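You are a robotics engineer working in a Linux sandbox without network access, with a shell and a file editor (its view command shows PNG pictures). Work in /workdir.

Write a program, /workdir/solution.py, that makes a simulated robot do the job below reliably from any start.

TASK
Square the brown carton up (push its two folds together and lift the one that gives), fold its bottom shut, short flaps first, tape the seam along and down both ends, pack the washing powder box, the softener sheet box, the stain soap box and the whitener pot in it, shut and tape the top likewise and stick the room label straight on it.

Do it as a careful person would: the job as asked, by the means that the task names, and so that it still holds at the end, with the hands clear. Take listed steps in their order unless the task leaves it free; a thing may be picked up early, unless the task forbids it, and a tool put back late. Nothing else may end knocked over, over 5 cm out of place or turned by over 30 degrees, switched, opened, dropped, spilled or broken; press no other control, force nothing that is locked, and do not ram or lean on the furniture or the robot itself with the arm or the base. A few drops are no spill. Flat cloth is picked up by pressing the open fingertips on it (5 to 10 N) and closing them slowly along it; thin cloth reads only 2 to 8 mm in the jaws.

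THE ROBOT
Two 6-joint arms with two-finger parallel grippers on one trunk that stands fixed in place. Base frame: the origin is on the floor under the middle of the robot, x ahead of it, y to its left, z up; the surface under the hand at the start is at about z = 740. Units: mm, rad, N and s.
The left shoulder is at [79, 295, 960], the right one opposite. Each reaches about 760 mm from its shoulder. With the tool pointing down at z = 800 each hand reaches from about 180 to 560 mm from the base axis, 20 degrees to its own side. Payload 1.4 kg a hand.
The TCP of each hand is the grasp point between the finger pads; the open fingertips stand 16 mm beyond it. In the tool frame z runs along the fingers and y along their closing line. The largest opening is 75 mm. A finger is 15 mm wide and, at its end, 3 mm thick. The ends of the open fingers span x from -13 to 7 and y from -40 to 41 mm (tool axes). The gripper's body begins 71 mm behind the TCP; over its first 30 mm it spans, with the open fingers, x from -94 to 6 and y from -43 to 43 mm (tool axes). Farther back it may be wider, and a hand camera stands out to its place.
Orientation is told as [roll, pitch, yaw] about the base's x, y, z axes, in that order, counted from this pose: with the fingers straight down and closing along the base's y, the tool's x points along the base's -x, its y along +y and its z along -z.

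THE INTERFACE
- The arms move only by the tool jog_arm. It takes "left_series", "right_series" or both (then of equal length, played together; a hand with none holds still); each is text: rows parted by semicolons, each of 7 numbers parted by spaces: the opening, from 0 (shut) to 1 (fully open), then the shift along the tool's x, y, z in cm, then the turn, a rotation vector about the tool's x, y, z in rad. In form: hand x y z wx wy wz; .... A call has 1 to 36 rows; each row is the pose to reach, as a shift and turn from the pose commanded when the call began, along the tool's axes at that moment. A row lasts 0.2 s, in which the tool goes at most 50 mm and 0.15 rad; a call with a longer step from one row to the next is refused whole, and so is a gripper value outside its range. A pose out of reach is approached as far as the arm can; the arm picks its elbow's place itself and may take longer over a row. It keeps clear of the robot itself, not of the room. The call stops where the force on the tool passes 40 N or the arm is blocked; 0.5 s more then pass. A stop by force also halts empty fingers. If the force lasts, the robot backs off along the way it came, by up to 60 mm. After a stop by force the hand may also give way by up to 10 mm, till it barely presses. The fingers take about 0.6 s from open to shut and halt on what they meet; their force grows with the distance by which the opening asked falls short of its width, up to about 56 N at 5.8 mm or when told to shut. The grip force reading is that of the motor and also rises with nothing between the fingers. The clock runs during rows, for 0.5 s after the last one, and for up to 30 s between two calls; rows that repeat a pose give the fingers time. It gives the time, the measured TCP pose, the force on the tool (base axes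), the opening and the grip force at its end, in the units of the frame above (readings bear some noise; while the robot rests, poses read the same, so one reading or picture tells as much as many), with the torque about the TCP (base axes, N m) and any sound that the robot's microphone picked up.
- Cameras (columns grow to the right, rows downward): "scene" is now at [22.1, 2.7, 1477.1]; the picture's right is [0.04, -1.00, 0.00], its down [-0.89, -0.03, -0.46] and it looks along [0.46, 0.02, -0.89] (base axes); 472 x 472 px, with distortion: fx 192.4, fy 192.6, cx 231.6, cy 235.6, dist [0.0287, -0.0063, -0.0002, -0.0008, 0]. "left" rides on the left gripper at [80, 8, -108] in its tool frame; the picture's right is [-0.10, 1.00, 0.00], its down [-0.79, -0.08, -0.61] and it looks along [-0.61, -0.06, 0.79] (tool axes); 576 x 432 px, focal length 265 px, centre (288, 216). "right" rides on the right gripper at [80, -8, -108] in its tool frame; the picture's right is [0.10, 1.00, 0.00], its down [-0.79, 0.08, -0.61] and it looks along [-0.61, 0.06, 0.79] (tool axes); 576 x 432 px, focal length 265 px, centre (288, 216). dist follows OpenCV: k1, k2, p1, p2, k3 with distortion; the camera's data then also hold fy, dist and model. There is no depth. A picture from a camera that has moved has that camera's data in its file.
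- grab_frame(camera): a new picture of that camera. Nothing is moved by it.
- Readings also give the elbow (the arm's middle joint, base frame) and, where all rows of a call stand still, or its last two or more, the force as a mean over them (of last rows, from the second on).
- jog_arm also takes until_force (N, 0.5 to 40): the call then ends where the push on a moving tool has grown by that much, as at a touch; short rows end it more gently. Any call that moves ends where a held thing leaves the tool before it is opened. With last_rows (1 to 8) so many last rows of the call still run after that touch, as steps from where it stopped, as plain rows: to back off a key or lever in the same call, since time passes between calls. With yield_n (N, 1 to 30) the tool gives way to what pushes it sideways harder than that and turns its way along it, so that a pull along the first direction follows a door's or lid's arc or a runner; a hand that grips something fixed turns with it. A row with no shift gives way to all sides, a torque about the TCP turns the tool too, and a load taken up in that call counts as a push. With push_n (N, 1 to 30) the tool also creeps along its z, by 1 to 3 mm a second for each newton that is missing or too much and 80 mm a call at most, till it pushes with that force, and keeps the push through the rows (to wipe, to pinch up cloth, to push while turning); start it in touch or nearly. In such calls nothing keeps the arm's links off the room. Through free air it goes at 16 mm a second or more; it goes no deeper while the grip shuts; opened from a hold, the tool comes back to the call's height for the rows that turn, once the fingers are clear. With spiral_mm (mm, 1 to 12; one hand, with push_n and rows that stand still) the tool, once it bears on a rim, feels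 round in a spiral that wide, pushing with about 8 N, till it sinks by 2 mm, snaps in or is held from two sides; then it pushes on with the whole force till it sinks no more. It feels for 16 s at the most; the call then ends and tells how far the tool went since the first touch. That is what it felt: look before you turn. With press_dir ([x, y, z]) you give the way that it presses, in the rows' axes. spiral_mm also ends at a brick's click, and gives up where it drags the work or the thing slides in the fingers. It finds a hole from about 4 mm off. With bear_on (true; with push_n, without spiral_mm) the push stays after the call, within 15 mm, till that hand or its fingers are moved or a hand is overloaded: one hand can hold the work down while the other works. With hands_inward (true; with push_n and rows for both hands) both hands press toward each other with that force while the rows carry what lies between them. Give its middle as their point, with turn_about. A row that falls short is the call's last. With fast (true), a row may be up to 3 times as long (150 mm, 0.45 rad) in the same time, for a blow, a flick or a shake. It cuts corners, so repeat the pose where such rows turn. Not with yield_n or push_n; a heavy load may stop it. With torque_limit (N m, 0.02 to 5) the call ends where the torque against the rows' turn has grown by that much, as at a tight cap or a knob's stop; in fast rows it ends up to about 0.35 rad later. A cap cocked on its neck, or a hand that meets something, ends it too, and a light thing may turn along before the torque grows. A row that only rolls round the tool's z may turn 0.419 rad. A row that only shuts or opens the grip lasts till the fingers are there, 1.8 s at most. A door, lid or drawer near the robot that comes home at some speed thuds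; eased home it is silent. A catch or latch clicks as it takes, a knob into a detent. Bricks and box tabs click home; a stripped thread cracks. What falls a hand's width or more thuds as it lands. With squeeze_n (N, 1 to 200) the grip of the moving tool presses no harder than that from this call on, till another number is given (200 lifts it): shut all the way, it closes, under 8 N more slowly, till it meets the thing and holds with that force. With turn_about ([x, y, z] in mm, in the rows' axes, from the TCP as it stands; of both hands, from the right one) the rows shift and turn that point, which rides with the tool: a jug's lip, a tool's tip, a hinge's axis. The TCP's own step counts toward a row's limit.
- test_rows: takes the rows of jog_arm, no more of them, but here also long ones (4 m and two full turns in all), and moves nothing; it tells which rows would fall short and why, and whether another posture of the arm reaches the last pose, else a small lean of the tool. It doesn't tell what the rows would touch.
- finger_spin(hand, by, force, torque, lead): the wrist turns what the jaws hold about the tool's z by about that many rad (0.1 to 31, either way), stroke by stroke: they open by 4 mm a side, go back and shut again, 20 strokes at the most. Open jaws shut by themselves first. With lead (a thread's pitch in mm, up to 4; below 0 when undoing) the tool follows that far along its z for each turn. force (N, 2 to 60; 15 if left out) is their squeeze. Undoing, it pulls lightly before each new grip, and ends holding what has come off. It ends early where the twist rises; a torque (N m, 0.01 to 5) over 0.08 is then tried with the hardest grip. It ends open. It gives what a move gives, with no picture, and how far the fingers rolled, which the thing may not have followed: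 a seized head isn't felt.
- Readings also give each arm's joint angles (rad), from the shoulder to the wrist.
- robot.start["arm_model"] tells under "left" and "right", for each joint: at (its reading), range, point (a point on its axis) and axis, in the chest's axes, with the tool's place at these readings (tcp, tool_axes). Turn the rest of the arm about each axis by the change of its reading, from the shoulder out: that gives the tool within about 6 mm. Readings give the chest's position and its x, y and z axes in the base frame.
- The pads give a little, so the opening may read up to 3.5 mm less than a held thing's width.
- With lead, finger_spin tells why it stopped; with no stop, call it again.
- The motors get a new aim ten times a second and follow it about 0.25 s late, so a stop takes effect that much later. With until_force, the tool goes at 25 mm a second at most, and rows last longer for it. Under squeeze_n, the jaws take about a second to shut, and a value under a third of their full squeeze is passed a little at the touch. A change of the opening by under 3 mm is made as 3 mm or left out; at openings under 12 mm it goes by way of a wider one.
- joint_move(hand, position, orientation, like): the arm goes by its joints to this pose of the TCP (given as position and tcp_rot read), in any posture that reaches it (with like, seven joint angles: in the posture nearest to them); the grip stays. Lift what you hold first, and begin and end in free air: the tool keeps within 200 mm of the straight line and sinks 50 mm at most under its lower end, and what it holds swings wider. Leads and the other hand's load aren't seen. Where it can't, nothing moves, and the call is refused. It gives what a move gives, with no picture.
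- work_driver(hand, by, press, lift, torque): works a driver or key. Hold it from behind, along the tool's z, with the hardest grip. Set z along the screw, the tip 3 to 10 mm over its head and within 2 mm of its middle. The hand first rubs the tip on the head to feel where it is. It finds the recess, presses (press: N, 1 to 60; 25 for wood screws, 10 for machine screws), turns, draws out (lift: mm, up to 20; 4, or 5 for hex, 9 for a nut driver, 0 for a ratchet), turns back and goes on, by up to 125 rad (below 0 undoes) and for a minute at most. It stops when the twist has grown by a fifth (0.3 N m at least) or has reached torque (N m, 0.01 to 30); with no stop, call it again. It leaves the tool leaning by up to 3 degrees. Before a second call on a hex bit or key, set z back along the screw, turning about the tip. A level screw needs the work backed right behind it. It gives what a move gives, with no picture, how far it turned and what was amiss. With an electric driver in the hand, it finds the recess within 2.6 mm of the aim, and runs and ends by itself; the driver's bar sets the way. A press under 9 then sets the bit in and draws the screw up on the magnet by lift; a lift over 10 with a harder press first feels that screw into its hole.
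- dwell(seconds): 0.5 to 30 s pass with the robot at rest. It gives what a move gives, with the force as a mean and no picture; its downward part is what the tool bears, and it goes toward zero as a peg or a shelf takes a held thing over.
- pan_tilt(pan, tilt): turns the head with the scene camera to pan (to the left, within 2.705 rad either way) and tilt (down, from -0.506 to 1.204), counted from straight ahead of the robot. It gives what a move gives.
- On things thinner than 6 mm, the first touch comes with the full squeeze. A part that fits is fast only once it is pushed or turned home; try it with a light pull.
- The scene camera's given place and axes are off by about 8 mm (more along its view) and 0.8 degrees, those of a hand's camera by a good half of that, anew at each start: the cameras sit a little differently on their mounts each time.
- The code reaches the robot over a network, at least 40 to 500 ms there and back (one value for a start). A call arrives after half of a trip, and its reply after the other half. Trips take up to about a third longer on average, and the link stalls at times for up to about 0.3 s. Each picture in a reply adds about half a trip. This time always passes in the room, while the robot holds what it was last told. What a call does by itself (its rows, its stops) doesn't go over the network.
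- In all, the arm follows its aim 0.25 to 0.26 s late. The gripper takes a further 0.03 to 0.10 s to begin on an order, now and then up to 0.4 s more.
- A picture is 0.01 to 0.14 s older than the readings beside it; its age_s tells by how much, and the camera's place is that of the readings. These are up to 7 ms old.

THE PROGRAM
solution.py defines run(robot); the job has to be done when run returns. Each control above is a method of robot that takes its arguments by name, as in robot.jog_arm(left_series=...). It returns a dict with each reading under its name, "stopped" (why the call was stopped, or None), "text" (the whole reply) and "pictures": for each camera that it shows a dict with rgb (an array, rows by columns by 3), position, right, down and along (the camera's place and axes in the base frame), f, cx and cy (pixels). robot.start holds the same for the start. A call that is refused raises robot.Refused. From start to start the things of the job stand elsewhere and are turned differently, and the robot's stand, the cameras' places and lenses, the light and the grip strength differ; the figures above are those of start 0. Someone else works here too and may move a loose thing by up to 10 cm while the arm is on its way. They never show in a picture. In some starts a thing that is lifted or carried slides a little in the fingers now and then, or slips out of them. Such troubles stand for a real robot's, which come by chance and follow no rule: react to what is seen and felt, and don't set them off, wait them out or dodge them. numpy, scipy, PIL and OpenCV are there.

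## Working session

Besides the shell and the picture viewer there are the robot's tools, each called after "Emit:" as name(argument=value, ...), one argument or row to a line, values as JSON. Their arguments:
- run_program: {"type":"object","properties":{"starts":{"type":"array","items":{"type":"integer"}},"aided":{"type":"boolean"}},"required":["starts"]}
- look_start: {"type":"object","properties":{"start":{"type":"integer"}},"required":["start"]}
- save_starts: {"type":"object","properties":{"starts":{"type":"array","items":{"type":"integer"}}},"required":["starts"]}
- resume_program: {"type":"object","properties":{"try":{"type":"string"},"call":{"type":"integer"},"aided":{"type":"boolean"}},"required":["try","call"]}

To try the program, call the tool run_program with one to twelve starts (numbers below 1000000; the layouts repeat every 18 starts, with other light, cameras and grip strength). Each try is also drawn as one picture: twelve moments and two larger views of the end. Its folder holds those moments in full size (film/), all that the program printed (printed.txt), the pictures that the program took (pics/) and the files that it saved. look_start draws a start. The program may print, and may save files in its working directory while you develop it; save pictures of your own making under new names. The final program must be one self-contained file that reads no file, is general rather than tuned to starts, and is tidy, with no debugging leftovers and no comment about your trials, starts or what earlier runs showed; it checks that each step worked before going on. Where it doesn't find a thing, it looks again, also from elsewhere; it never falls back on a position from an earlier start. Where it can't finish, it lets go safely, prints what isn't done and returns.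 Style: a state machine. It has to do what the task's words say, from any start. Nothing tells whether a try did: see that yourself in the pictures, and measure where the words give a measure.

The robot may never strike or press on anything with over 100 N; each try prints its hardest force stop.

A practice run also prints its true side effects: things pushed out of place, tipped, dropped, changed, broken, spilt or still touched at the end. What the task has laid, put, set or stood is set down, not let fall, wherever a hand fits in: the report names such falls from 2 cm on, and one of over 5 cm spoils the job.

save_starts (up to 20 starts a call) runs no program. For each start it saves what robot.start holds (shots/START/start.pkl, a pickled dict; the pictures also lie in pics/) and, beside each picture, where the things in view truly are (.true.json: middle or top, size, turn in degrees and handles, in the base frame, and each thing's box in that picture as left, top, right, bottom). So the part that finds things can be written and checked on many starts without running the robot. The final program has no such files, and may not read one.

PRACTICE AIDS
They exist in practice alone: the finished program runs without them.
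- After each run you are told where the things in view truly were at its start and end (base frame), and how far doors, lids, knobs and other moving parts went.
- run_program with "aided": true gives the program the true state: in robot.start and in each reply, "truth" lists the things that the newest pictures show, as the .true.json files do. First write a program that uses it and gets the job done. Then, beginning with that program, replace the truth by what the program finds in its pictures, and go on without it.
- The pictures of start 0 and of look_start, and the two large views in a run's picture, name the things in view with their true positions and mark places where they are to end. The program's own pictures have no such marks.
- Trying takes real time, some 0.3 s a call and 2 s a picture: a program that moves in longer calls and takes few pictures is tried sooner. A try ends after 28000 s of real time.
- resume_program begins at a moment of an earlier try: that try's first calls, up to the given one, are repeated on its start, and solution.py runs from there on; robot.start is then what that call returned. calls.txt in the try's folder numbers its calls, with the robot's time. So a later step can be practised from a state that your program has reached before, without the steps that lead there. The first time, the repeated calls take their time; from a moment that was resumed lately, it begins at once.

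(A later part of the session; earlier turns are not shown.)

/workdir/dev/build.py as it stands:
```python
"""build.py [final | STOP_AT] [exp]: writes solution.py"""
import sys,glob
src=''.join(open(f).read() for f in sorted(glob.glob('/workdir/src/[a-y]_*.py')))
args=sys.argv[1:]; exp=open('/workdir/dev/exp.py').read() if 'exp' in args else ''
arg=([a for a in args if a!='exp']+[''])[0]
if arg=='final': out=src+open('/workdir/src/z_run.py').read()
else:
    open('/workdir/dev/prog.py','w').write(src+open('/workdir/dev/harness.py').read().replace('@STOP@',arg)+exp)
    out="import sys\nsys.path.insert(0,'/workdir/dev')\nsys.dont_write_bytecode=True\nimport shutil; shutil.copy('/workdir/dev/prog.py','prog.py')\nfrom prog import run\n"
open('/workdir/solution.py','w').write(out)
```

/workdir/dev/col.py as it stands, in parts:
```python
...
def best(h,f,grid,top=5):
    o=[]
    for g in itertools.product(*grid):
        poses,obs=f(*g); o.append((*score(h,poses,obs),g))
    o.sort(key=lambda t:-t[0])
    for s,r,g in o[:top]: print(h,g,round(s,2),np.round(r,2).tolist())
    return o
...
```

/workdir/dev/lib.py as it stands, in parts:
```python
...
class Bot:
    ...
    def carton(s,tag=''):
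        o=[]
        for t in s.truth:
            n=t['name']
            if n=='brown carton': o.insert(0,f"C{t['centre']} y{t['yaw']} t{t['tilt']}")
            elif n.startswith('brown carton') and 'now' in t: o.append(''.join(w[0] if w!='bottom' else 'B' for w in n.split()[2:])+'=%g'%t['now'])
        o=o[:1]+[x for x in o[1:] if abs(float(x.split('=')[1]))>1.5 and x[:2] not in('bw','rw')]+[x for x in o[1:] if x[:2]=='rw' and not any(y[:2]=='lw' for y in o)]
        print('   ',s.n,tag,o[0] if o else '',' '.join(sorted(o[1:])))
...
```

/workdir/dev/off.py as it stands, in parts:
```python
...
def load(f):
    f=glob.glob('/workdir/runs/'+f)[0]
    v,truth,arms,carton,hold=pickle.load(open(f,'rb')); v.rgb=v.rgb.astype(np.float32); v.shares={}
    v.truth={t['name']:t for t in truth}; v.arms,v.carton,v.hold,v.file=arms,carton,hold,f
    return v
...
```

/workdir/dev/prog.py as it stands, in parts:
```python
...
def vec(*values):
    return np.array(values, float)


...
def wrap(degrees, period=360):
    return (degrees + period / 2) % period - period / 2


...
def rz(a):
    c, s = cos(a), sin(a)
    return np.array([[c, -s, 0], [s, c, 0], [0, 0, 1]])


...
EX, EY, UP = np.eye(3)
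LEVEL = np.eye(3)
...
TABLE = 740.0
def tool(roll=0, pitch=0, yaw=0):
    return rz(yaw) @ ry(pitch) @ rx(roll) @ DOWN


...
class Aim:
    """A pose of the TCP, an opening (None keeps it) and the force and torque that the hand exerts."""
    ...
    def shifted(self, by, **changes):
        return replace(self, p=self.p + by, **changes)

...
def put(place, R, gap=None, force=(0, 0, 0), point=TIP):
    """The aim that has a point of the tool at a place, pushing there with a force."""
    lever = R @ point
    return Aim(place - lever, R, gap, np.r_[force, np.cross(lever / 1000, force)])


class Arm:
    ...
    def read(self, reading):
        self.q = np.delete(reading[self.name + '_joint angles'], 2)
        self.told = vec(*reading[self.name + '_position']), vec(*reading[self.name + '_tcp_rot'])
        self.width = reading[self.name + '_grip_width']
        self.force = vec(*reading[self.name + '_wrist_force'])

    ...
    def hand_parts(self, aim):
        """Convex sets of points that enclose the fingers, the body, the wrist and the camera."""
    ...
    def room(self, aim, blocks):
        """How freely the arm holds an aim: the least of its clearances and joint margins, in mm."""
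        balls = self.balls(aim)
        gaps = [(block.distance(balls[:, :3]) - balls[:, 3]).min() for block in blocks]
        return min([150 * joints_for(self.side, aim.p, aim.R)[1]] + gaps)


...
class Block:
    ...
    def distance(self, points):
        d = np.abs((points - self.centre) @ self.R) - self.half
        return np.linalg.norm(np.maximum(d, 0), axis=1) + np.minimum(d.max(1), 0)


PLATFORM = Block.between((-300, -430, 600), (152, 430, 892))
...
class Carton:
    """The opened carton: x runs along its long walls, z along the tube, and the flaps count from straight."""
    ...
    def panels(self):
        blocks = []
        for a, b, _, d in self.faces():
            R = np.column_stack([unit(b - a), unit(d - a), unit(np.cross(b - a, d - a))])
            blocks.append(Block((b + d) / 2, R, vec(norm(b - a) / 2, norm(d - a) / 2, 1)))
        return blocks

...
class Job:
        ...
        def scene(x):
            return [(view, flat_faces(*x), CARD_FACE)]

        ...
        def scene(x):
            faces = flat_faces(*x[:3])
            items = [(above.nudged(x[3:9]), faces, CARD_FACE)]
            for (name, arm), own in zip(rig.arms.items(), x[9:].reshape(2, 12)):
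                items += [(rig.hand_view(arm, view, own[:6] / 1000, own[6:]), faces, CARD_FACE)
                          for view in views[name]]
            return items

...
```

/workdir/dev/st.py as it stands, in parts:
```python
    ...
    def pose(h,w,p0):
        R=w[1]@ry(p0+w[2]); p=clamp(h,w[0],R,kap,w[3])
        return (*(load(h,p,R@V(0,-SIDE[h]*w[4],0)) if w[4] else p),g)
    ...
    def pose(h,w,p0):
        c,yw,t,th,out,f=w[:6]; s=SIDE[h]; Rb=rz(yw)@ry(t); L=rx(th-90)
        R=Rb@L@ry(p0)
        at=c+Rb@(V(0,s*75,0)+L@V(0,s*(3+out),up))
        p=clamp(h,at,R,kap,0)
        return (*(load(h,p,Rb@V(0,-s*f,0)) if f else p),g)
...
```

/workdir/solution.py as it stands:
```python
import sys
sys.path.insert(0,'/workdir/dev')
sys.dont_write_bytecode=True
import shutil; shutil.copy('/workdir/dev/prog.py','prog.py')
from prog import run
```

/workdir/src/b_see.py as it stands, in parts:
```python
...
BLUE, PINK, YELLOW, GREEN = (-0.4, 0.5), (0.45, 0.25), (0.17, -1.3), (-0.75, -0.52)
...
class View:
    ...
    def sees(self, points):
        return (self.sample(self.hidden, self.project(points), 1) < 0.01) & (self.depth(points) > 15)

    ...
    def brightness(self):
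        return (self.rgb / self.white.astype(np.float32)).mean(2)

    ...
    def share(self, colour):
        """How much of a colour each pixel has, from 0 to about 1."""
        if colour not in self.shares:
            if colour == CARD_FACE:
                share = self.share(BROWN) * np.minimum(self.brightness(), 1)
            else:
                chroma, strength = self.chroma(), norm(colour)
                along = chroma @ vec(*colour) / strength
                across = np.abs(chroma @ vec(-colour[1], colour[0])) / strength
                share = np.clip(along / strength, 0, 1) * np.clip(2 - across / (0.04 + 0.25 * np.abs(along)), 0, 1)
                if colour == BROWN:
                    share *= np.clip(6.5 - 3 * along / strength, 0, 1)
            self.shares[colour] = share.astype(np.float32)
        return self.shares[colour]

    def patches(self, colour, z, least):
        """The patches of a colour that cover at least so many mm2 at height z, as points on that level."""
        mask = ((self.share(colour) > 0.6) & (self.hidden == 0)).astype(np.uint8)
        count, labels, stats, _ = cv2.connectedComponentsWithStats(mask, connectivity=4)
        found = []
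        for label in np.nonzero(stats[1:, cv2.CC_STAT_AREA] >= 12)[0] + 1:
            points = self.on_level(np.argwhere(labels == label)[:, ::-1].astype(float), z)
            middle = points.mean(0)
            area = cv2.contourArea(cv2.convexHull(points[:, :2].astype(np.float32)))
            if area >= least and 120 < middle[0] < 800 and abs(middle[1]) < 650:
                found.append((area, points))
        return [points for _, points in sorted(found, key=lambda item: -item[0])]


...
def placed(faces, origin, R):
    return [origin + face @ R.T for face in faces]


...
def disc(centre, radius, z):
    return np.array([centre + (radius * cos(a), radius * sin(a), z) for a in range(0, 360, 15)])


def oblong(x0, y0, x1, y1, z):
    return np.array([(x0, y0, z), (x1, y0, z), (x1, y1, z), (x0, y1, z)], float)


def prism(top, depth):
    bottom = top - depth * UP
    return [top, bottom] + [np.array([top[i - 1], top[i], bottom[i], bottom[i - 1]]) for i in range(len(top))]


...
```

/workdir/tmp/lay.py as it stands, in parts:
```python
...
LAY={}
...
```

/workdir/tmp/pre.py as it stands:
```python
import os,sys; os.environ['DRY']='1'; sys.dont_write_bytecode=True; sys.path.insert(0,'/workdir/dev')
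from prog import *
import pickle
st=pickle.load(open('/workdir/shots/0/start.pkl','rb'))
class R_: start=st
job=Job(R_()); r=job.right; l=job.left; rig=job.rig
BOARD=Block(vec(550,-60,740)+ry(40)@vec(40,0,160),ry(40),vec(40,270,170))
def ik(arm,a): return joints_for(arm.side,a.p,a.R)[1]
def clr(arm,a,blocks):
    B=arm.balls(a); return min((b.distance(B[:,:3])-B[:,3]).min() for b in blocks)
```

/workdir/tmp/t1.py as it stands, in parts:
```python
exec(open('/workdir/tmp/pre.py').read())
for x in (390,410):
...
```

```bash
cd /workdir && R=$(ls -d runs/* | tail -1); sed -n '/== 238/,$p' $R/log.txt | grep -v "taken" | sed 's/^\([0-9]*\) [a-z_]*:[0-9]* /\1 /; s/bBf=90 fBf=90//; s/rBf=9.//; s/ r[0-9] / /g' | cut -c1-150 | tail -n +8
```

```text
245 l[351,36,862] e[2,2,2] w1 F10 r[331,-129,861] e[-3,-2,1] w1 F10 mid(400,-56,864) y176 t90  lw=89 
246 l[351,37,886] e[4,2,-3] w1 F9 r[334,-129,889] e[-2,-1,-2] w1 F8 mid(400,-55,880) y177 t90  lw=89 
247 l[349,38,919] e[4,3,-4] w1 F9 r[337,-129,922] e[1,-1,0] w1 F8 mid(395,-54,897) y178 t91  lw=89 
248 l[347,38,939] e[2,3,-5] w1 F8 r[335,-129,941] e[0,-1,0] w1 F7 mid(385,-53,906) y178 t92  lw=89 
249 l[349,38,960] e[3,3,-5] w1 F9 r[335,-129,959] e[0,-1,-2] w1 F8 mid(357,-49,905) y-176 t95  lw=89 
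250 l[323,48,961] e[1,1,-5] w1 F7 r[316,-118,959] e[0,-2,-3] w1 F9 mid(335,-36,905) y-172 t95  lw=89 
251 l[296,49,951] e[2,3,-7] w1 F9 r[286,-117,952] e[-1,-1,-3] w1 F8 mid(305,-36,896) y-174 t94  lw=89 
252 l[310,49,942] e[1,2,-6] w1 F8 r[301,-117,942] e[-1,-1,-3] w1 F9 mid(315,-36,885) y-172 t94  lw=89 
253 l[345,49,942] e[4,2,-4] w1 F8 r[334,-117,942] e[-1,-1,0] w1 F7 mid(349,-37,886) y-172 t95  lw=89 
254 l[375,49,934] e[3,3,-3] w1 F7 r[365,-117,934] e[-1,-1,0] w1 F8 mid(374,-36,877) y-165 t95  lw=89 
255 l[404,50,920] e[2,3,-4] w1 F8 r[398,-117,921] e[1,-1,0] w1 F8 mid(398,-36,863) y-138 t94  lw=89 
256 l[434,50,906] e[4,4,-1] w1 F9 r[420,-115,912] e[-4,1,9] w1 F11 mid(419,-37,854) y-94 t91  lw=89 
257 l[434,53,906] e[2,2,-2] w1 F6 r[420,-120,909] e[-3,1,1] w1 F5 mid(418,-38,853) y-101 t91  lw=89 
258 l[440,117,915] e[4,1,-3] w1 F6 r[426,-188,915] e[5,-2,-3] w1 F4 mid(418,-38,853) y-101 t91  lw=89 
   fit see_carto:1167 [-11.   -2.3  -8.5   0. ] 83 / 114 mid(418,-38,853) y-101 t91  lw=89
   seen [419.  -37.3 853.3] yaw -11.5 corner 90.0 [0, 0, 0, 0]
== 260 turn_upright clock 479
262 r[267,18,998] e[-1,-1,-3] w60 F4 mid(418,-38,853) y-101 t91  lw=89
263 r[334,4,971] e[-2,-1,-2] w60 F5 mid(418,-38,853) y-101 t91  lw=89
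264 r[336,8,986] e[1,3,13] w3 F3 mid(420,-35,855) y-64 t92  lw=89 rtf=-16
265 r[514,-13,914] e[2,-3,-4] w3 F14 mid(397,-41,812) y-2 t88  lw=89 rtf=-9
266 r[504,-10,887] e[-5,0,3] w3 F7 mid(390,-37,790) y-2 t90  lw=89
   fit see_carto:1167 [-12.1   4.5  -1.7   0. ] 43 / 53 mid(390,-37,790) y-2 t90  lw=89 
   seen [387.9 -30.5 792. ] yaw -1.7 corner 90.0 [0, 0, 0, 0]
== 267 bend_near_flap_out clock 499
268 l[313,13,946] e[-2,0,1] w1 F11 mid(390,-36,790) y-1 t90 fBf=90 lw=89 
269 l[305,18,893] e[-5,4,-3] w1 F9 mid(390,-36,790) y-1 t90 fBf=90 lw=89 
270 l[287,15,893] e[-2,1,-3] w1 F10 r[504,-10,887] e[0,0,0] w3 F11 mid(390,-35,790) y-2 t90 fBf=90 lw=89 
271 l[271,17,891] e[0,2,-6] w1 F12 r[506,-11,886] e[1,-1,-1] w3 F4 mid(390,-35,790) y-2 t90 fBf=90 ltf=-8 lw=89 
272 l[259,15,889] e[5,2,-4] w1 F11 r[505,-11,887] e[1,-2,-1] w3 F1 mid(389,-36,790) y-2 t90 fBf=90 ltf=-18 lw=89 
273 l[242,15,881] e[4,1,-2] w1 F11 r[505,-10,886] e[1,-2,-1] w3 F7 mid(389,-36,790) y-1 t90 fBf=90 ltf=-37 lw=89 
274 l[228,15,866] e[1,0,-1] w1 F8 r[505,-10,887] e[1,-2,0] w3 F6 mid(389,-36,790) y-1 t90 fBf=90 ltf=-58 lw=89 
275 l[224,16,848] e[-1,0,0] w1 F6 r[503,-10,886] e[-1,-2,-1] w3 F12 mid(389,-36,790) y-2 t90 fBf=90 ltf=-77 lw=89 
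276 l[224,18,829] e[-2,2,0] w1 F7 r[503,-10,887] e[-2,-2,-1] w3 F9 mid(389,-35,790) y-2 t90 fBf=90 ltf=-99 lw=89 
277 dwell  mid(389,-35,790) y-2 t90 fBf=90 ltf=-100 lw=89 
278 l[258,14,945] e[-2,-1,0] w1 F9 mid(389,-35,790) y-2 t90 fBf=90 ltf=-56 lw=89 
279 r[501,-9,884] e[-2,1,-3] w30 F2 mid(389,-35,790) y-2 t90 fBf=90 ltf=-56 lw=89  rtf=-2
280 r[510,-73,923] e[7,-1,-6] w30 F3 mid(389,-35,790) y-2 t90 bBf=90 ltf=-56 lw=89  rtf=-2
   fit see_carto:1167 [-7.9  1.8  0.   0. ] 30 / 47 mid(389,-35,790) y-2 t90  ltf=-56 lw=89 rtf=-2
   seen [380.  -28.7 792. ] yaw -1.7 corner 90.0 [-55, 0, 0, 0]
```

```bash
cd /workdir && sed -n '/^LONG, SHORT/,/^class Carton/p' src/b_see.py; cat dev/off.py; cat tmp/lay.py | head -20; python - <<'E'
import cv2,glob,numpy as np
R='runs/096_start4'
a=cv2.imread(sorted(glob.glob(R+'/pics/*scene.png'))[-1]); a=cv2.resize(a[120:300,90:330],None,fx=3.2,fy=3.2,interpolation=cv2.INTER_CUBIC)
b=cv2.imread('start0/pics/000_left.png'); b=cv2.resize(b,(768,576))
cv2.imwrite('tmp/m.jpg',np.hstack([a,b]))
E
```

```text
LONG, SHORT, HEIGHT, FLAP, CARD = 220.0, 150.0, 96.0, 75.0, 3.3
NEAR, FAR, RIGHT, LEFT = range(4)


def placed(faces, origin, R):
    return [origin + face @ R.T for face in faces]


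def strip(half, y0, z0, y1, z1):
    return np.array([(-half, y0, z0), (half, y0, z0), (half, y1, z1), (-half, y1, z1)])


FLAT_TOP = [strip(120, 182.5, 7.5, 36, 12.5), strip(123.5, 36, 12.5, -184, 12.5)]


def flat_faces(x, y, yaw):
    """The upper side of the flat carton; its short wall lies on the left."""
    return placed(FLAT_TOP, vec(x, y, TABLE), rz(yaw))


def disc(centre, radius, z):
    return np.array([centre + (radius * cos(a), radius * sin(a), z) for a in range(0, 360, 15)])


def oblong(x0, y0, x1, y1, z):
    return np.array([(x0, y0, z), (x1, y0, z), (x1, y1, z), (x0, y1, z)], float)


def prism(top, depth):
    bottom = top - depth * UP
    return [top, bottom] + [np.array([top[i - 1], top[i], bottom[i], bottom[i - 1]]) for i in range(len(top))]


# The gun's x runs from its handle towards its roller, its z across the tape.
ROLLER, HUB, GUN_LEVEL = vec(141.5, -50.5, 0), vec(35.5, 8.5, 0), TABLE + 29
GUN_FACES = {RED: [disc(HUB, 37, 23.5)] + prism(oblong(-152, -27.7, -27, -6.3, 17.5), 35),
             ORANGE: prism(disc(HUB, 54, 24), 48)}
GUN_POINTS = np.vstack([disc(centre, radius, z)[::2] for centre, radius in ((HUB, 54), (ROLLER, 12)) for z in (-29, 29)]
                       + [grid((-153, -93, -33), (-29, -5), (-17, 17))])


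def gun_scene(views, gun):
    return [(view, placed(faces, gun.p, gun.R), colour) for view in views for colour, faces in GUN_FACES.items()]


def lying_gun(x, y, yaw):
    return Aim(vec(x, y, GUN_LEVEL), rz(yaw))


@dataclass
class Carton:
import os,sys,glob,pickle; sys.dont_write_bytecode=True; sys.path.insert(0,'/workdir/dev')
import prog; from prog import *
fit_outlines=prog._fit
def load(f):
    f=glob.glob('/workdir/runs/'+f)[0]
    v,truth,arms,carton,hold=pickle.load(open(f,'rb')); v.rgb=v.rgb.astype(np.float32); v.shares={}
    v.truth={t['name']:t for t in truth}; v.arms,v.carton,v.hold,v.file=arms,carton,hold,f
    return v
def draw(v,faces,z=2,size=400,pad=30):
    im=cv2.resize(v.rgb[...,::-1].astype(np.uint8),None,fx=z,fy=z,interpolation=cv2.INTER_CUBIC); P=(v.project(np.vstack(faces))+.5)*z-.5
    for q in faces: cv2.polylines(im,[np.int32(((v.project(q)+.5)*z-.5)*8)],True,(0,255,0),1,cv2.LINE_AA,3)
    P=np.clip(P,0,im.shape[1::-1]); c=(P.min(0)+P.max(0))/2; r=int(np.ptp(P,axis=0).max()/2+pad)
    return cv2.resize(cv2.getRectSubPix(im,(2*r,2*r),tuple(map(float,c))),(size,size),interpolation=cv2.INTER_AREA)
def sheet(ims,cols=3,f='/workdir/tmp/m.jpg'):
    ims=list(ims)+[np.zeros_like(ims[0])]*(-len(ims)%cols)
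    cv2.imwrite(f,np.vstack([np.hstack(ims[i:i+cols]) for i in range(0,len(ims),cols)]))
def true_pose(v):
    Dev.truth=list(v.truth.values()); return true_gun(v.arms['right'].carry(v.hold))
def true_box(v):
    f=v.truth['brown carton']; R=rz(f['yaw']+180 if abs(f['yaw'])>90 else f['yaw'])
    c=vec(*f['centre']); c=c+R@EY*76.6*(-1 if (c-v.carton.centre)@R[:,1]>0 else 1)
    return replace(v.carton,centre=c,R=R)
import json,glob
LAY={}
for n in range(18):
    LAY[n]={t['name']:t for f in glob.glob(f'/workdir/shots/{n}/pics/*true.json') for t in json.load(open(f))['things']}
```

View /workdir/tmp/m.jpg

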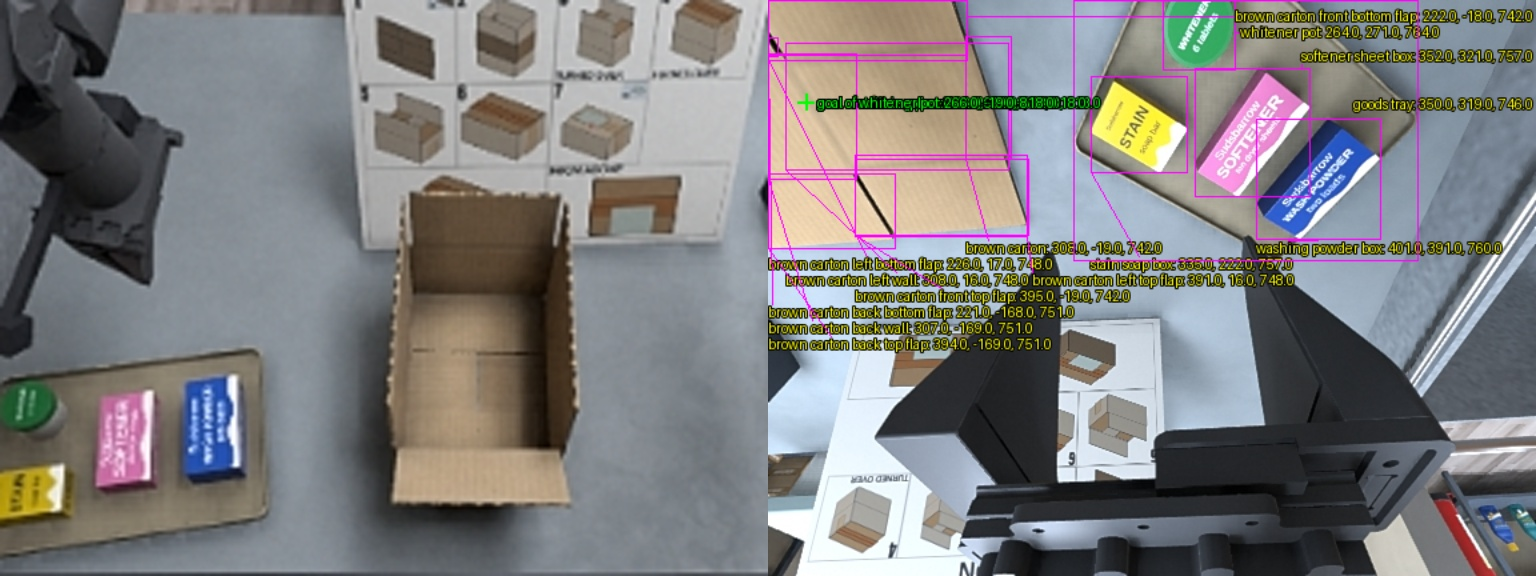

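```bash
cd /workdir && cat > tmp/s1.py <<'E'
exec(open('/workdir/tmp/pre.py').read()); exec(open('/workdir/tmp/lay.py').read())
N=['washing powder box','softener sheet box','stain soap box','whitener pot']
for n in range(18):
    o=[]
    for g in N:
        t=LAY[n].get(g)
        if not t: o.append('%-34s'%'?'); continue
        c=vec(*t['centre']); yaw=t['yaw']+(90 if g==N[2] else 0); best=[]
        for flip in ((0,180) if g!=N[3] else range(0,360,20)):
            for roll in (0,-10,10,-20,20):
                ok=[p for p in range(-45,46,5) if min(l.room(put(c+UP*dz,rz(yaw+flip)@tool(roll,p),70),[PLATFORM]) for dz in (0,40))>8]
                if ok: best.append((abs(roll)+min(abs(p+10) for p in ok)*.6,wrap(yaw+flip),roll,min(ok),max(ok)))
        b=min(best) if best else (0,0,99,0,0)
        o.append('(%3d,%3d) y%4d r%3d p%3d..%3d    '%(c[0],c[1],*b[1:]))
    print('%2d'%n,*o)
print({k:LAY[0][k].get('size') for k in N})
E
python tmp/s1.py
```

```text
 0 (401,391) y -35 r  0 p-45.. 30     (352,321) y -35 r  0 p-45.. 40     (335,222) y-125 r  0 p-20.. 45     (264,271) y-115 r  0 p-20.. 40    
 1 (496,240) y -41 r  0 p-45.. 10     (551,305) y -41 r  0 p-45.. -5     (577,402) y  49 r  0 p-45..-15     (643,346) y -21 r  0 p-45..-25    
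 2 (423,281) y -59 r  0 p-45.. 35     (350,237) y -59 r  0 p-45.. 40     (294,154) y  31 r  0 p-15.. 45     (250,227) y-119 r  0 p-25..  5    
 3 (410,239) y -78 r  0 p-45.. 45     (327,221) y -78 r  0 p-45.. 45     (247,159) y  12 r  0 p  5.. 45     (229,243) y -98 r  0 p-40..  0    
 4 (328,229) y   9 r  0 p-30.. 35     (315,313) y   9 r  0 p-20.. 40     (259,397) y -81 r  0 p-20.. 45     (344,410) y -91 r  0 p-15.. 45    
 5 (526,293) y -87 r  0 p-45.. 40     (611,298) y -87 r 10 p-45.. 20     (699,347) y   3 r  0 p-45..-40     (704,261) y -27 r  0 p-45..-40    
 6 (561,439) y -21 r  0 p-45..-10     (530,360) y -21 r  0 p-45..  0     (537,259) y-111 r  0 p-25.. 45     (457,290) y-101 r  0 p-35.. 45    
 7 (344,316) y  55 r  0 p-45.. 45     (413,267) y  55 r  0 p-45.. 40     (512,249) y -35 r  0 p-45..  5     (463,179) y-125 r  0 p-20.. 45    
 8 (421,340) y -64 r  0 p-45.. 45     (344,303) y -64 r  0 p-45.. 45     (281,224) y  26 r  0 p -5.. 45     (244,301) y-104 r  0 p-20.. 40    
 9 (227,293) y -71 r  0 p-15.. 45     (307,320) y -71 r  0 p-45.. 45     (379,390) y  19 r  0 p-45.. 25     (407,309) y-111 r  0 p-15.. 45    
10 (458,327) y  55 r  0 p-45.. 25     (528,278) y  55 r  0 p-45.. 10     (627,260) y -35 r  0 p-45..-25     (577,190) y-125 r  0 p -5.. 45    
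11 (493,278) y   6 r  0 p-45..  5     (485,363) y   6 r  0 p-45.. 10     (433,449) y -84 r  0 p-25.. 45     (518,457) y -94 r  0 p-15.. 45    
12 (558,283) y-103 r  0 p-25.. 45     (475,302) y-103 r  0 p-30.. 45     (377,280) y -13 r  0 p-45.. 30     (396,364) y-103 r  0 p-10.. 45    
13 (384,212) y -20 r  0 p-45.. 25     (413,292) y -20 r  0 p-45.. 25     (404,392) y  70 r  0 p-45.. 35     (485,363) y-100 r  0 p-20.. 45    
14 (547,277) y -80 r  0 p-45.. 15     (463,263) y -80 r  0 p-45.. 40     (381,204) y  10 r  0 p-45.. 30     (366,289) y-100 r  0 p-35.. 45    
15 (415,300) y -87 r  0 p-45.. 45     (500,305) y -87 r  0 p-45.. 45     (588,353) y   3 r  0 p-45..-15     (593,267) y -47 r  0 p-45..-15    
16 (554,195) y  40 r  0 p-45.. -5     (499,261) y  40 r  0 p-45.. 10     (408,303) y -50 r  0 p-45.. 35     (474,358) y-100 r  0 p-25.. 45    
17 (553,327) y -72 r  0 p-45.. 10     (472,300) y -72 r  0 p-45.. 35     (399,230) y  18 r  0 p-45.. 25     (372,312) y-112 r  0 p-10.. 45    
{'washing powder box': [100.0, 52.0, 32.0], 'softener sheet box': [95.0, 50.0, 26.0], 'stain soap box': [46.0, 72.0, 26.0], 'whitener pot': [51.0, 51.0, 40.0]}
```

```bash
cd /workdir && cat > tmp/s1.py <<'E'
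exec(open('/workdir/tmp/pre.py').read())
def dense(arm,a):
    pts=[]
    for P in arm.hand_parts(a):
        i,j=np.triu_indices(len(P),1); pts+= [P]+[P[i]*(1-t)+P[j]*t for t in (.25,.5,.75)]
    return np.vstack(pts)
for cx in (395,):
  C=Carton(vec(cx,-35,792),LEVEL,upper=(-55,0,0,0),lower=(90,)*4); B=[b for k,b in enumerate(C.panels()) if k%3!=2]
  ps=range(-45,26,5)
  print('pitch       ',' '.join('%4d'%p for p in ps))
  for z in (760,785):
    for x in (-62,-45,-30,0,20,35,50,65):
        o=[]
        for p in ps:
            a=put(vec(cx+x,-35,z),tool(0,p),62); D=dense(l,a); D=D[D[:,2]>z+25]
            m=min(b.distance(D).min() for k,b in enumerate(B) if k<4); m=min(m,l.room(a,[PLATFORM]),150*ik(l,a.shifted(175*UP)))
            o.append('%4d'%m)
        print('z',z,'x%4d '%x,*o)
E
python tmp/s1.py
```

```text
pitch         -45  -40  -35  -30  -25  -20  -15  -10   -5    0    5   10   15   20   25
z 760 x -62     0    0    0    0    0    0    0    0    0   -1  -23  -53  -60  -66  -91
z 760 x -45     0    0    2    0    0    0    0    0    0  -13  -46  -52  -69  -96 -123
z 760 x -30     0    4    0    0    0    0    0    0    0  -38  -45  -66  -96 -124 -151
z 760 x   0     5    0    0    0    0    0    0    0  -29  -54  -87 -119 -150 -180 -208
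z 760 x  20     0    0    0    0    0    0   12  -19  -53  -88 -123 -156 -188 -218 -247
z 760 x  35     0    0    0    0    0    6  -10  -41  -79 -115 -150 -184 -216 -247 -277
z 760 x  50     0    0    0    0    3    2  -28  -67 -105 -142 -177 -212 -245 -277 -307
z 760 x  65     2    4    7    7    0  -12  -53  -92 -131 -169 -205 -241 -275 -307 -337
z 785 x -62     0    0    1    0    0    2    0    0   -2  -24  -54  -60  -66  -90 -114
z 785 x -45     0    0    0    0    0    0    1    8  -13  -46  -52  -68  -95 -120 -145
z 785 x -30     2    0    0    0    0    0    4    0  -38  -45  -64  -93 -121 -147 -173
z 785 x   0     0    0    0    0    0    7    4  -28  -49  -82 -114 -145 -174 -203 -229
z 785 x  20     0    0    0    0    3   18  -19  -46  -81 -116 -149 -181 -211 -240 -268
z 785 x  35     0    0    0    0   12    3  -33  -70 -106 -142 -176 -208 -239 -269 -297
z 785 x  50     0    0    0    5   12  -18  -57  -95 -132 -168 -203 -236 -268 -298 -327
z 785 x  65     2    4    7    7    0  -41  -81 -120 -158 -195 -230 -264 -297 -328 -357
```

```bash
cd /workdir && cat > tmp/s1.py <<'E'
exec(open('/workdir/tmp/pre.py').read())
def dense(arm,a):
    pts=[]
    for P in arm.hand_parts(a):
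        i,j=np.triu_indices(len(P),1); pts+= [P]+[P[i]*(1-t)+P[j]*t for t in (.25,.5,.75)]
    return np.vstack(pts)
for fl in (-55,-78):
  cx=395
  C=Carton(vec(cx,-35,792),LEVEL,upper=(fl,0,0,0),lower=(90,)*4); B=[b for k,b in enumerate(C.panels()) if k%3!=2]
  ps=range(-40,16,5)
  print('pitch       ',' '.join('%8d'%p for p in ps))
  for z in (760,785):
    for x in (-60,-40,-20,0,20,35,50,65):
        o=[]
        for p in ps:
            a=put(vec(cx+x,-35,z),tool(0,p),62); D=dense(l,a); D=D[D[:,2]>z+25]
            m=[min(b.distance(D).min() for b in bb) for bb in (B[:2],B[2:4])]
            o.append('%3d/%-3d%s'%(*m,' ' if ik(l,a.shifted(60*UP))>.05 else '!'))
        print('z',z,'x%4d '%x,*o)
E
python tmp/s1.py
```

```text
pitch             -40      -35      -30      -25      -20      -15      -10       -5        0        5       10       15
z 760 x -60    0/154    0/143    0/132    0/122    0/112    0/102    0/93     0/84     4/76    16/66    28/57    39/47  
z 760 x -40    0/134    3/123    0/112    0/102    0/92     0/82     0/73     3/64    15/56    28/46    39/37    51/28 !
z 760 x -20    4/114    0/103    0/92     0/82     0/72     0/62     2/53    14/44    27/36    39/26    51/17 !  62/9  !
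z 760 x   0    0/94     0/83     0/72     0/62     0/52     0/42    13/33    26/24    38/16    50/6  !  62/0  !  74/0  !
z 760 x  20    0/74     0/63     0/52     0/42     0/32    12/22    26/13    39/4     51/1  !  64/0  !  77/0  !  89/0  !
z 760 x  35    0/59     0/48     0/37     0/27     6/17    21/7     36/0     50/2     63/0  !  76/0  !  89/0  ! 102/0  !
z 760 x  50    0/44     0/33     0/22     3/12    15/2     30/0     46/0     60/0  !  75/0  !  89/0  ! 102/0  ! 115/0  !
z 760 x  65    4/29     7/18    12/7     18/0     28/0     42/0     56/0  !  72/0  !  87/0  ! 101/0  ! 115/0  ! 128/0  !
z 785 x -60    0/154    0/143    0/132    0/122    1/112    0/102    0/93    12/84    24/76    37/66    48/57    50/49 !
z 785 x -40    1/134    0/123    0/112    0/102    0/92     0/82    11/73    23/64    36/56    48/46    60/37 !  70/29 !
z 785 x -20    0/114    0/103    0/92     0/82     0/72     9/62    22/53    35/44    47/36    59/26    71/17 !  82/9  !
z 785 x   0    0/94     0/83     0/72     0/62     7/52    21/42    34/33    46/24    59/16    71/6  !  83/0  !  94/0  !
z 785 x  20    0/74     0/63     0/52     3/42    18/32    32/22    45/13    58/4     70/1  !  82/0  !  94/0  ! 106/0  !
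z 785 x  35    0/59     0/48     0/37    12/27    27/17    41/7     54/0     67/2  !  80/3  !  92/0  ! 105/0  ! 117/0  !
z 785 x  50    0/44     0/33     5/22    20/12    35/2     50/0     64/0     78/0  !  90/0  ! 103/0  ! 116/0  ! 128/0  !
z 785 x  65    4/29     7/18    15/7     29/0     44/0     59/1     74/0  !  89/0  ! 102/0  ! 115/0  ! 128/0  ! 141/0  !
pitch             -40      -35      -30      -25      -20      -15      -10       -5        0        5       10       15
z 760 x -60    0/154    0/143    0/132    0/122    0/112    0/102    3/93    14/84    24/76    34/66    42/57    50/47  
z 760 x -40    0/134    0/123    0/112    0/102    0/92     0/82     7/73    18/64    28/56    38/46    47/37    55/28 !
z 760 x -20    1/114    0/103    0/92     0/82     0/72     0/62    11/53    22/44    32/36    42/26    52/17 !  62/9  !
z 760 x   0    0/94     0/83     0/72     0/62     0/52     4/42    15/33    27/24    39/16    51/6  !  63/0  !  75/0  !
z 760 x  20    0/74     0/63     0/52     0/42     0/32    12/22    26/13    39/4     52/1  !  64/0  !  77/0  !  90/0  !
z 760 x  35    0/59     0/48     0/37     0/27     7/17    21/7     36/0     50/2     63/0  !  76/0  !  89/0  ! 102/0  !
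z 760 x  50    0/44     0/33     0/22     3/12    15/2     30/0     46/0     61/0  !  75/0  !  89/0  ! 102/0  ! 115/0  !
z 760 x  65    4/29     7/18    12/7     18/0     28/0     42/0     57/0  !  72/0  !  87/0  ! 102/0  ! 115/0  ! 128/0  !
z 785 x -60    0/154    0/143    0/132    1/122    4/112   16/102   27/93    38/84    43/76    45/66    48/57    50/49 !
z 785 x -40    0/134    1/123    0/112    0/102    8/92    20/82    32/73    43/64    53/56    62/46    68/37 !  70/29 !
z 785 x -20    0/114    0/103    0/92     0/82    12/72    24/62    36/53    47/44    57/36    66/26    75/17 !  85/9  !
z 785 x   0    0/94     0/83     0/72     4/62    17/52    28/42    40/33    51/24    61/16    72/6  !  83/0  !  94/0  !
z 785 x  20    0/74     0/63     0/52     8/42    21/32    33/22    46/13    58/4     70/1  !  83/0  !  95/0  ! 106/0  !
z 785 x  35    0/59     0/48     1/37    15/27    28/17    41/7     54/0     67/2  !  80/3  !  92/0  ! 105/0  ! 117/0  !
z 785 x  50    0/44     0/33     7/22    21/12    36/2     50/0     64/0     78/0  !  91/0  ! 103/0  ! 116/0  ! 129/0  !
z 785 x  65    4/29     7/18    15/7     29/0     44/0     59/1     74/0  !  89/0  ! 102/0  ! 115/0  ! 128/0  ! 141/0  !
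```

```bash
cd /workdir && for R in 085_start4 086_start9; do echo $R; sed -n '/== .* fold_short/,/== .* take_gun/p' runs/$R/log.txt | grep -v taken | sed 's/^\([0-9]*\) [a-z_]*:[0-9]* \(dwell\)\?.*mid([-0-9,]*) y[-0-9]* t[0-9]*/\1\2/' | grep "^[0-9]" | tr '\n' ';' | sed 's/ lw=[0-9]*//g; s/Bf=//g' | cut -c1-1200; echo; done; grep -l -i "hold\|creep" tmp/*.py 2>/dev/null | head; ls notes* *.md 2>/dev/null
```

```text
085_start4

086_start9

tmp/g4.py
tmp/g5.py
tmp/s057.py
```

```bash
cd /workdir; for R in 084_start4 084_start9; do echo $R; sed -n '/== .* fold_short/,/== .* take_gun/p' runs/$R/log.txt | grep -v taken | sed 's/^\([0-9]*\) [a-z_]*:[0-9]* \(dwell\)\?.*mid([-0-9,]*) y[-0-9]* t[0-9]*/\1\2/' | grep "^[0-9]" | tr '\n' ';' | sed 's/ lw=[0-9]*//g; s/Bf=//g' | cut -c1-1000; echo; done
```

```text
084_start4
91;92;93 r10;94 r21;95 r35;96 r51;97 b-2 r68;98 r79;99 l2 r119;100 l2 r133;101 l2 r132;102 r142;103 r152;104 l2 r152;105dwell l2 r152;106 r152;107 r152;109 r150;110 l12 r150;111 l24 r150;112 l31 r150;113 l40 r150;114 f-3 l53 r150;115 l86 r144;116 l115 r143;117 l128 r143;118 l126 r143;119 l132 r142;120 l143 r142;121 l144 r142;122dwell l144 r142;123 l113 r120;124 l85 r91;125 stand_bac:983 joint_move  ;126 stand_bac:983 joint_move  ;129 l85 r91;130 l85 r91;131 b6 f6 l85 r91;132 b15 f16 l85 r91;133 b29 f29 l85 r91;134 b49 f51 l87 r91;135 b63 f66 l88 r91;136 b82 f82 l89 r91;137 b90 f90 l90 r91;138 b90 f90 l90 r91;139dwell b90 f90 l90 r91;140 b51 f51 l87 r91;

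084_start9
91;92;93 r10;94 r21;95 r35;96 r54;97 r68;98 r82;99 r118;100 r133;101 r131;102 r138;104 r152;105 r152;106dwell r152;107 l-3 r152;108 l-3 r152;109 r151;110 l12 r152;111 l20 r152;112 l28 r152;113 l42 r152;114 f-2 l49 r152;115 l99 r147;116 l116 r146;117 l133 r146;118 l134 r145;119 l138 r144;120 l150 r144;121 l150 r144;122dwell l151 r144;123 l117 r120;124 l89 r92;125 stand_bac:983 joint_move  ;126 stand_bac:983 joint_move  ;129 l89 r92;130 l89 r92;131 b5 f5 l89 r92;132 b13 f14 l89 r92;133 b28 f27 l89 r92;134 b49 f46 l89 r92;135 b65 f62 l89 r92;136 b85 f80 l89 r92;137 b90 f90 l90 r92;138 b90 f90 l90 r92;139dwell b90 f90 l90 r92;140 b51 f51 l89 r92;
```

```bash
cd /workdir && python - <<'E'
s=open('src/b_see.py').read()
s=s.replace('''@dataclass
class Carton:''','''@dataclass(frozen=True)
class Good:
    """A thing to be packed: its length, width and height, and the y and z of its foot's place in the carton."""
    name: str
    colour: tuple
    size: tuple
    seat: tuple

    @property
    def round(self):
        return self.size[0] == self.size[1]

    def faces(self, depth=None):
        """Its faces, from its middle; with a depth, only so much of it from the top down."""
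        x, y, z = vec(*self.size) / 2
        return prism(disc(np.zeros(3), x, z) if self.round else oblong(-x, -y, x, y, z), depth or 2 * z)

    def coloured(self, pose):
        return placed(self.faces(9 if self.round else None), pose.p, pose.R)

    def lying(self, x, y, yaw):
        return Aim(vec(x, y, TABLE + 4 + self.size[2] / 2), rz(yaw))


GOODS = (Good('washing powder box', BLUE, (100, 52, 32), (35, 0)),
         Good('softener sheet box', PINK, (95, 50, 26), (-33, 0)),
         Good('stain soap box', YELLOW, (72, 46, 26), (35, 32)),
         Good('whitener pot', GREEN, (51, 51, 40), (-32, 26)))


@dataclass
class Carton:''')
s=s.replace('''                    share *= np.clip(6.5 - 3 * along / strength, 0, 1)
''','''                    share *= np.clip(6.5 - 3 * along / strength, 0, 1)
                if colour in (BLUE, PINK, YELLOW, GREEN):
                    share = self.with_print(share)
''')
s=s.replace('''    def patches(self''','''    def with_print(self, share):
        """A colour's share, and the white that is printed on that colour."""
        white = np.clip((self.brightness() - 1.1) * 5, 0, 1)
        near = cv2.dilate(cv2.erode(share, np.ones((2, 2), np.uint8)), np.ones((int(self.focal[0] ** 3 / 6e5),) * 2))
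        return np.maximum(share, white * (near > 0.6))

    def patches(self''')
open('src/b_see.py','w').write(s)
E
python dev/build.py; ls runs/084_start4/view_* runs/084_start9/view_* | head -30 | xargs -n1 basename | tr '\n' ' '; ls -d runs/08[0-9]*; cat > tmp/t1.py <<'E'
exec(open('/workdir/dev/off.py').read())
rows=[]
for f in sorted(glob.glob('/workdir/runs/0[78]*/view_0[0-3]*_left.pkl')):
    try: v=load(f[14:])
    except Exception as e: continue
    n=[g.name for g in GOODS if g.name in v.truth and v.sees(vec(*v.truth[g.name]['centre'])[None])[0]]
    if len(n)>=3: rows.append(f[14:])
print(rows)
E
python tmp/t1.py
```

```text
runs/080_start0
runs/080_start4
runs/080_start8
runs/081_start0
runs/081_start4
runs/081_start8
runs/082_start0
runs/083_start4
runs/084_start0
runs/084_start4
runs/084_start6
runs/084_start9
runs/085_start4
runs/086_start9
runs/087_start4
runs/088_start4
runs/089_start4
[]ls: cannot access 'runs/084_start4/view_*': No such file or directory
ls: cannot access 'runs/084_start9/view_*': No such file or directory
basename: missing operand
Try 'basename --help' for more information.
```

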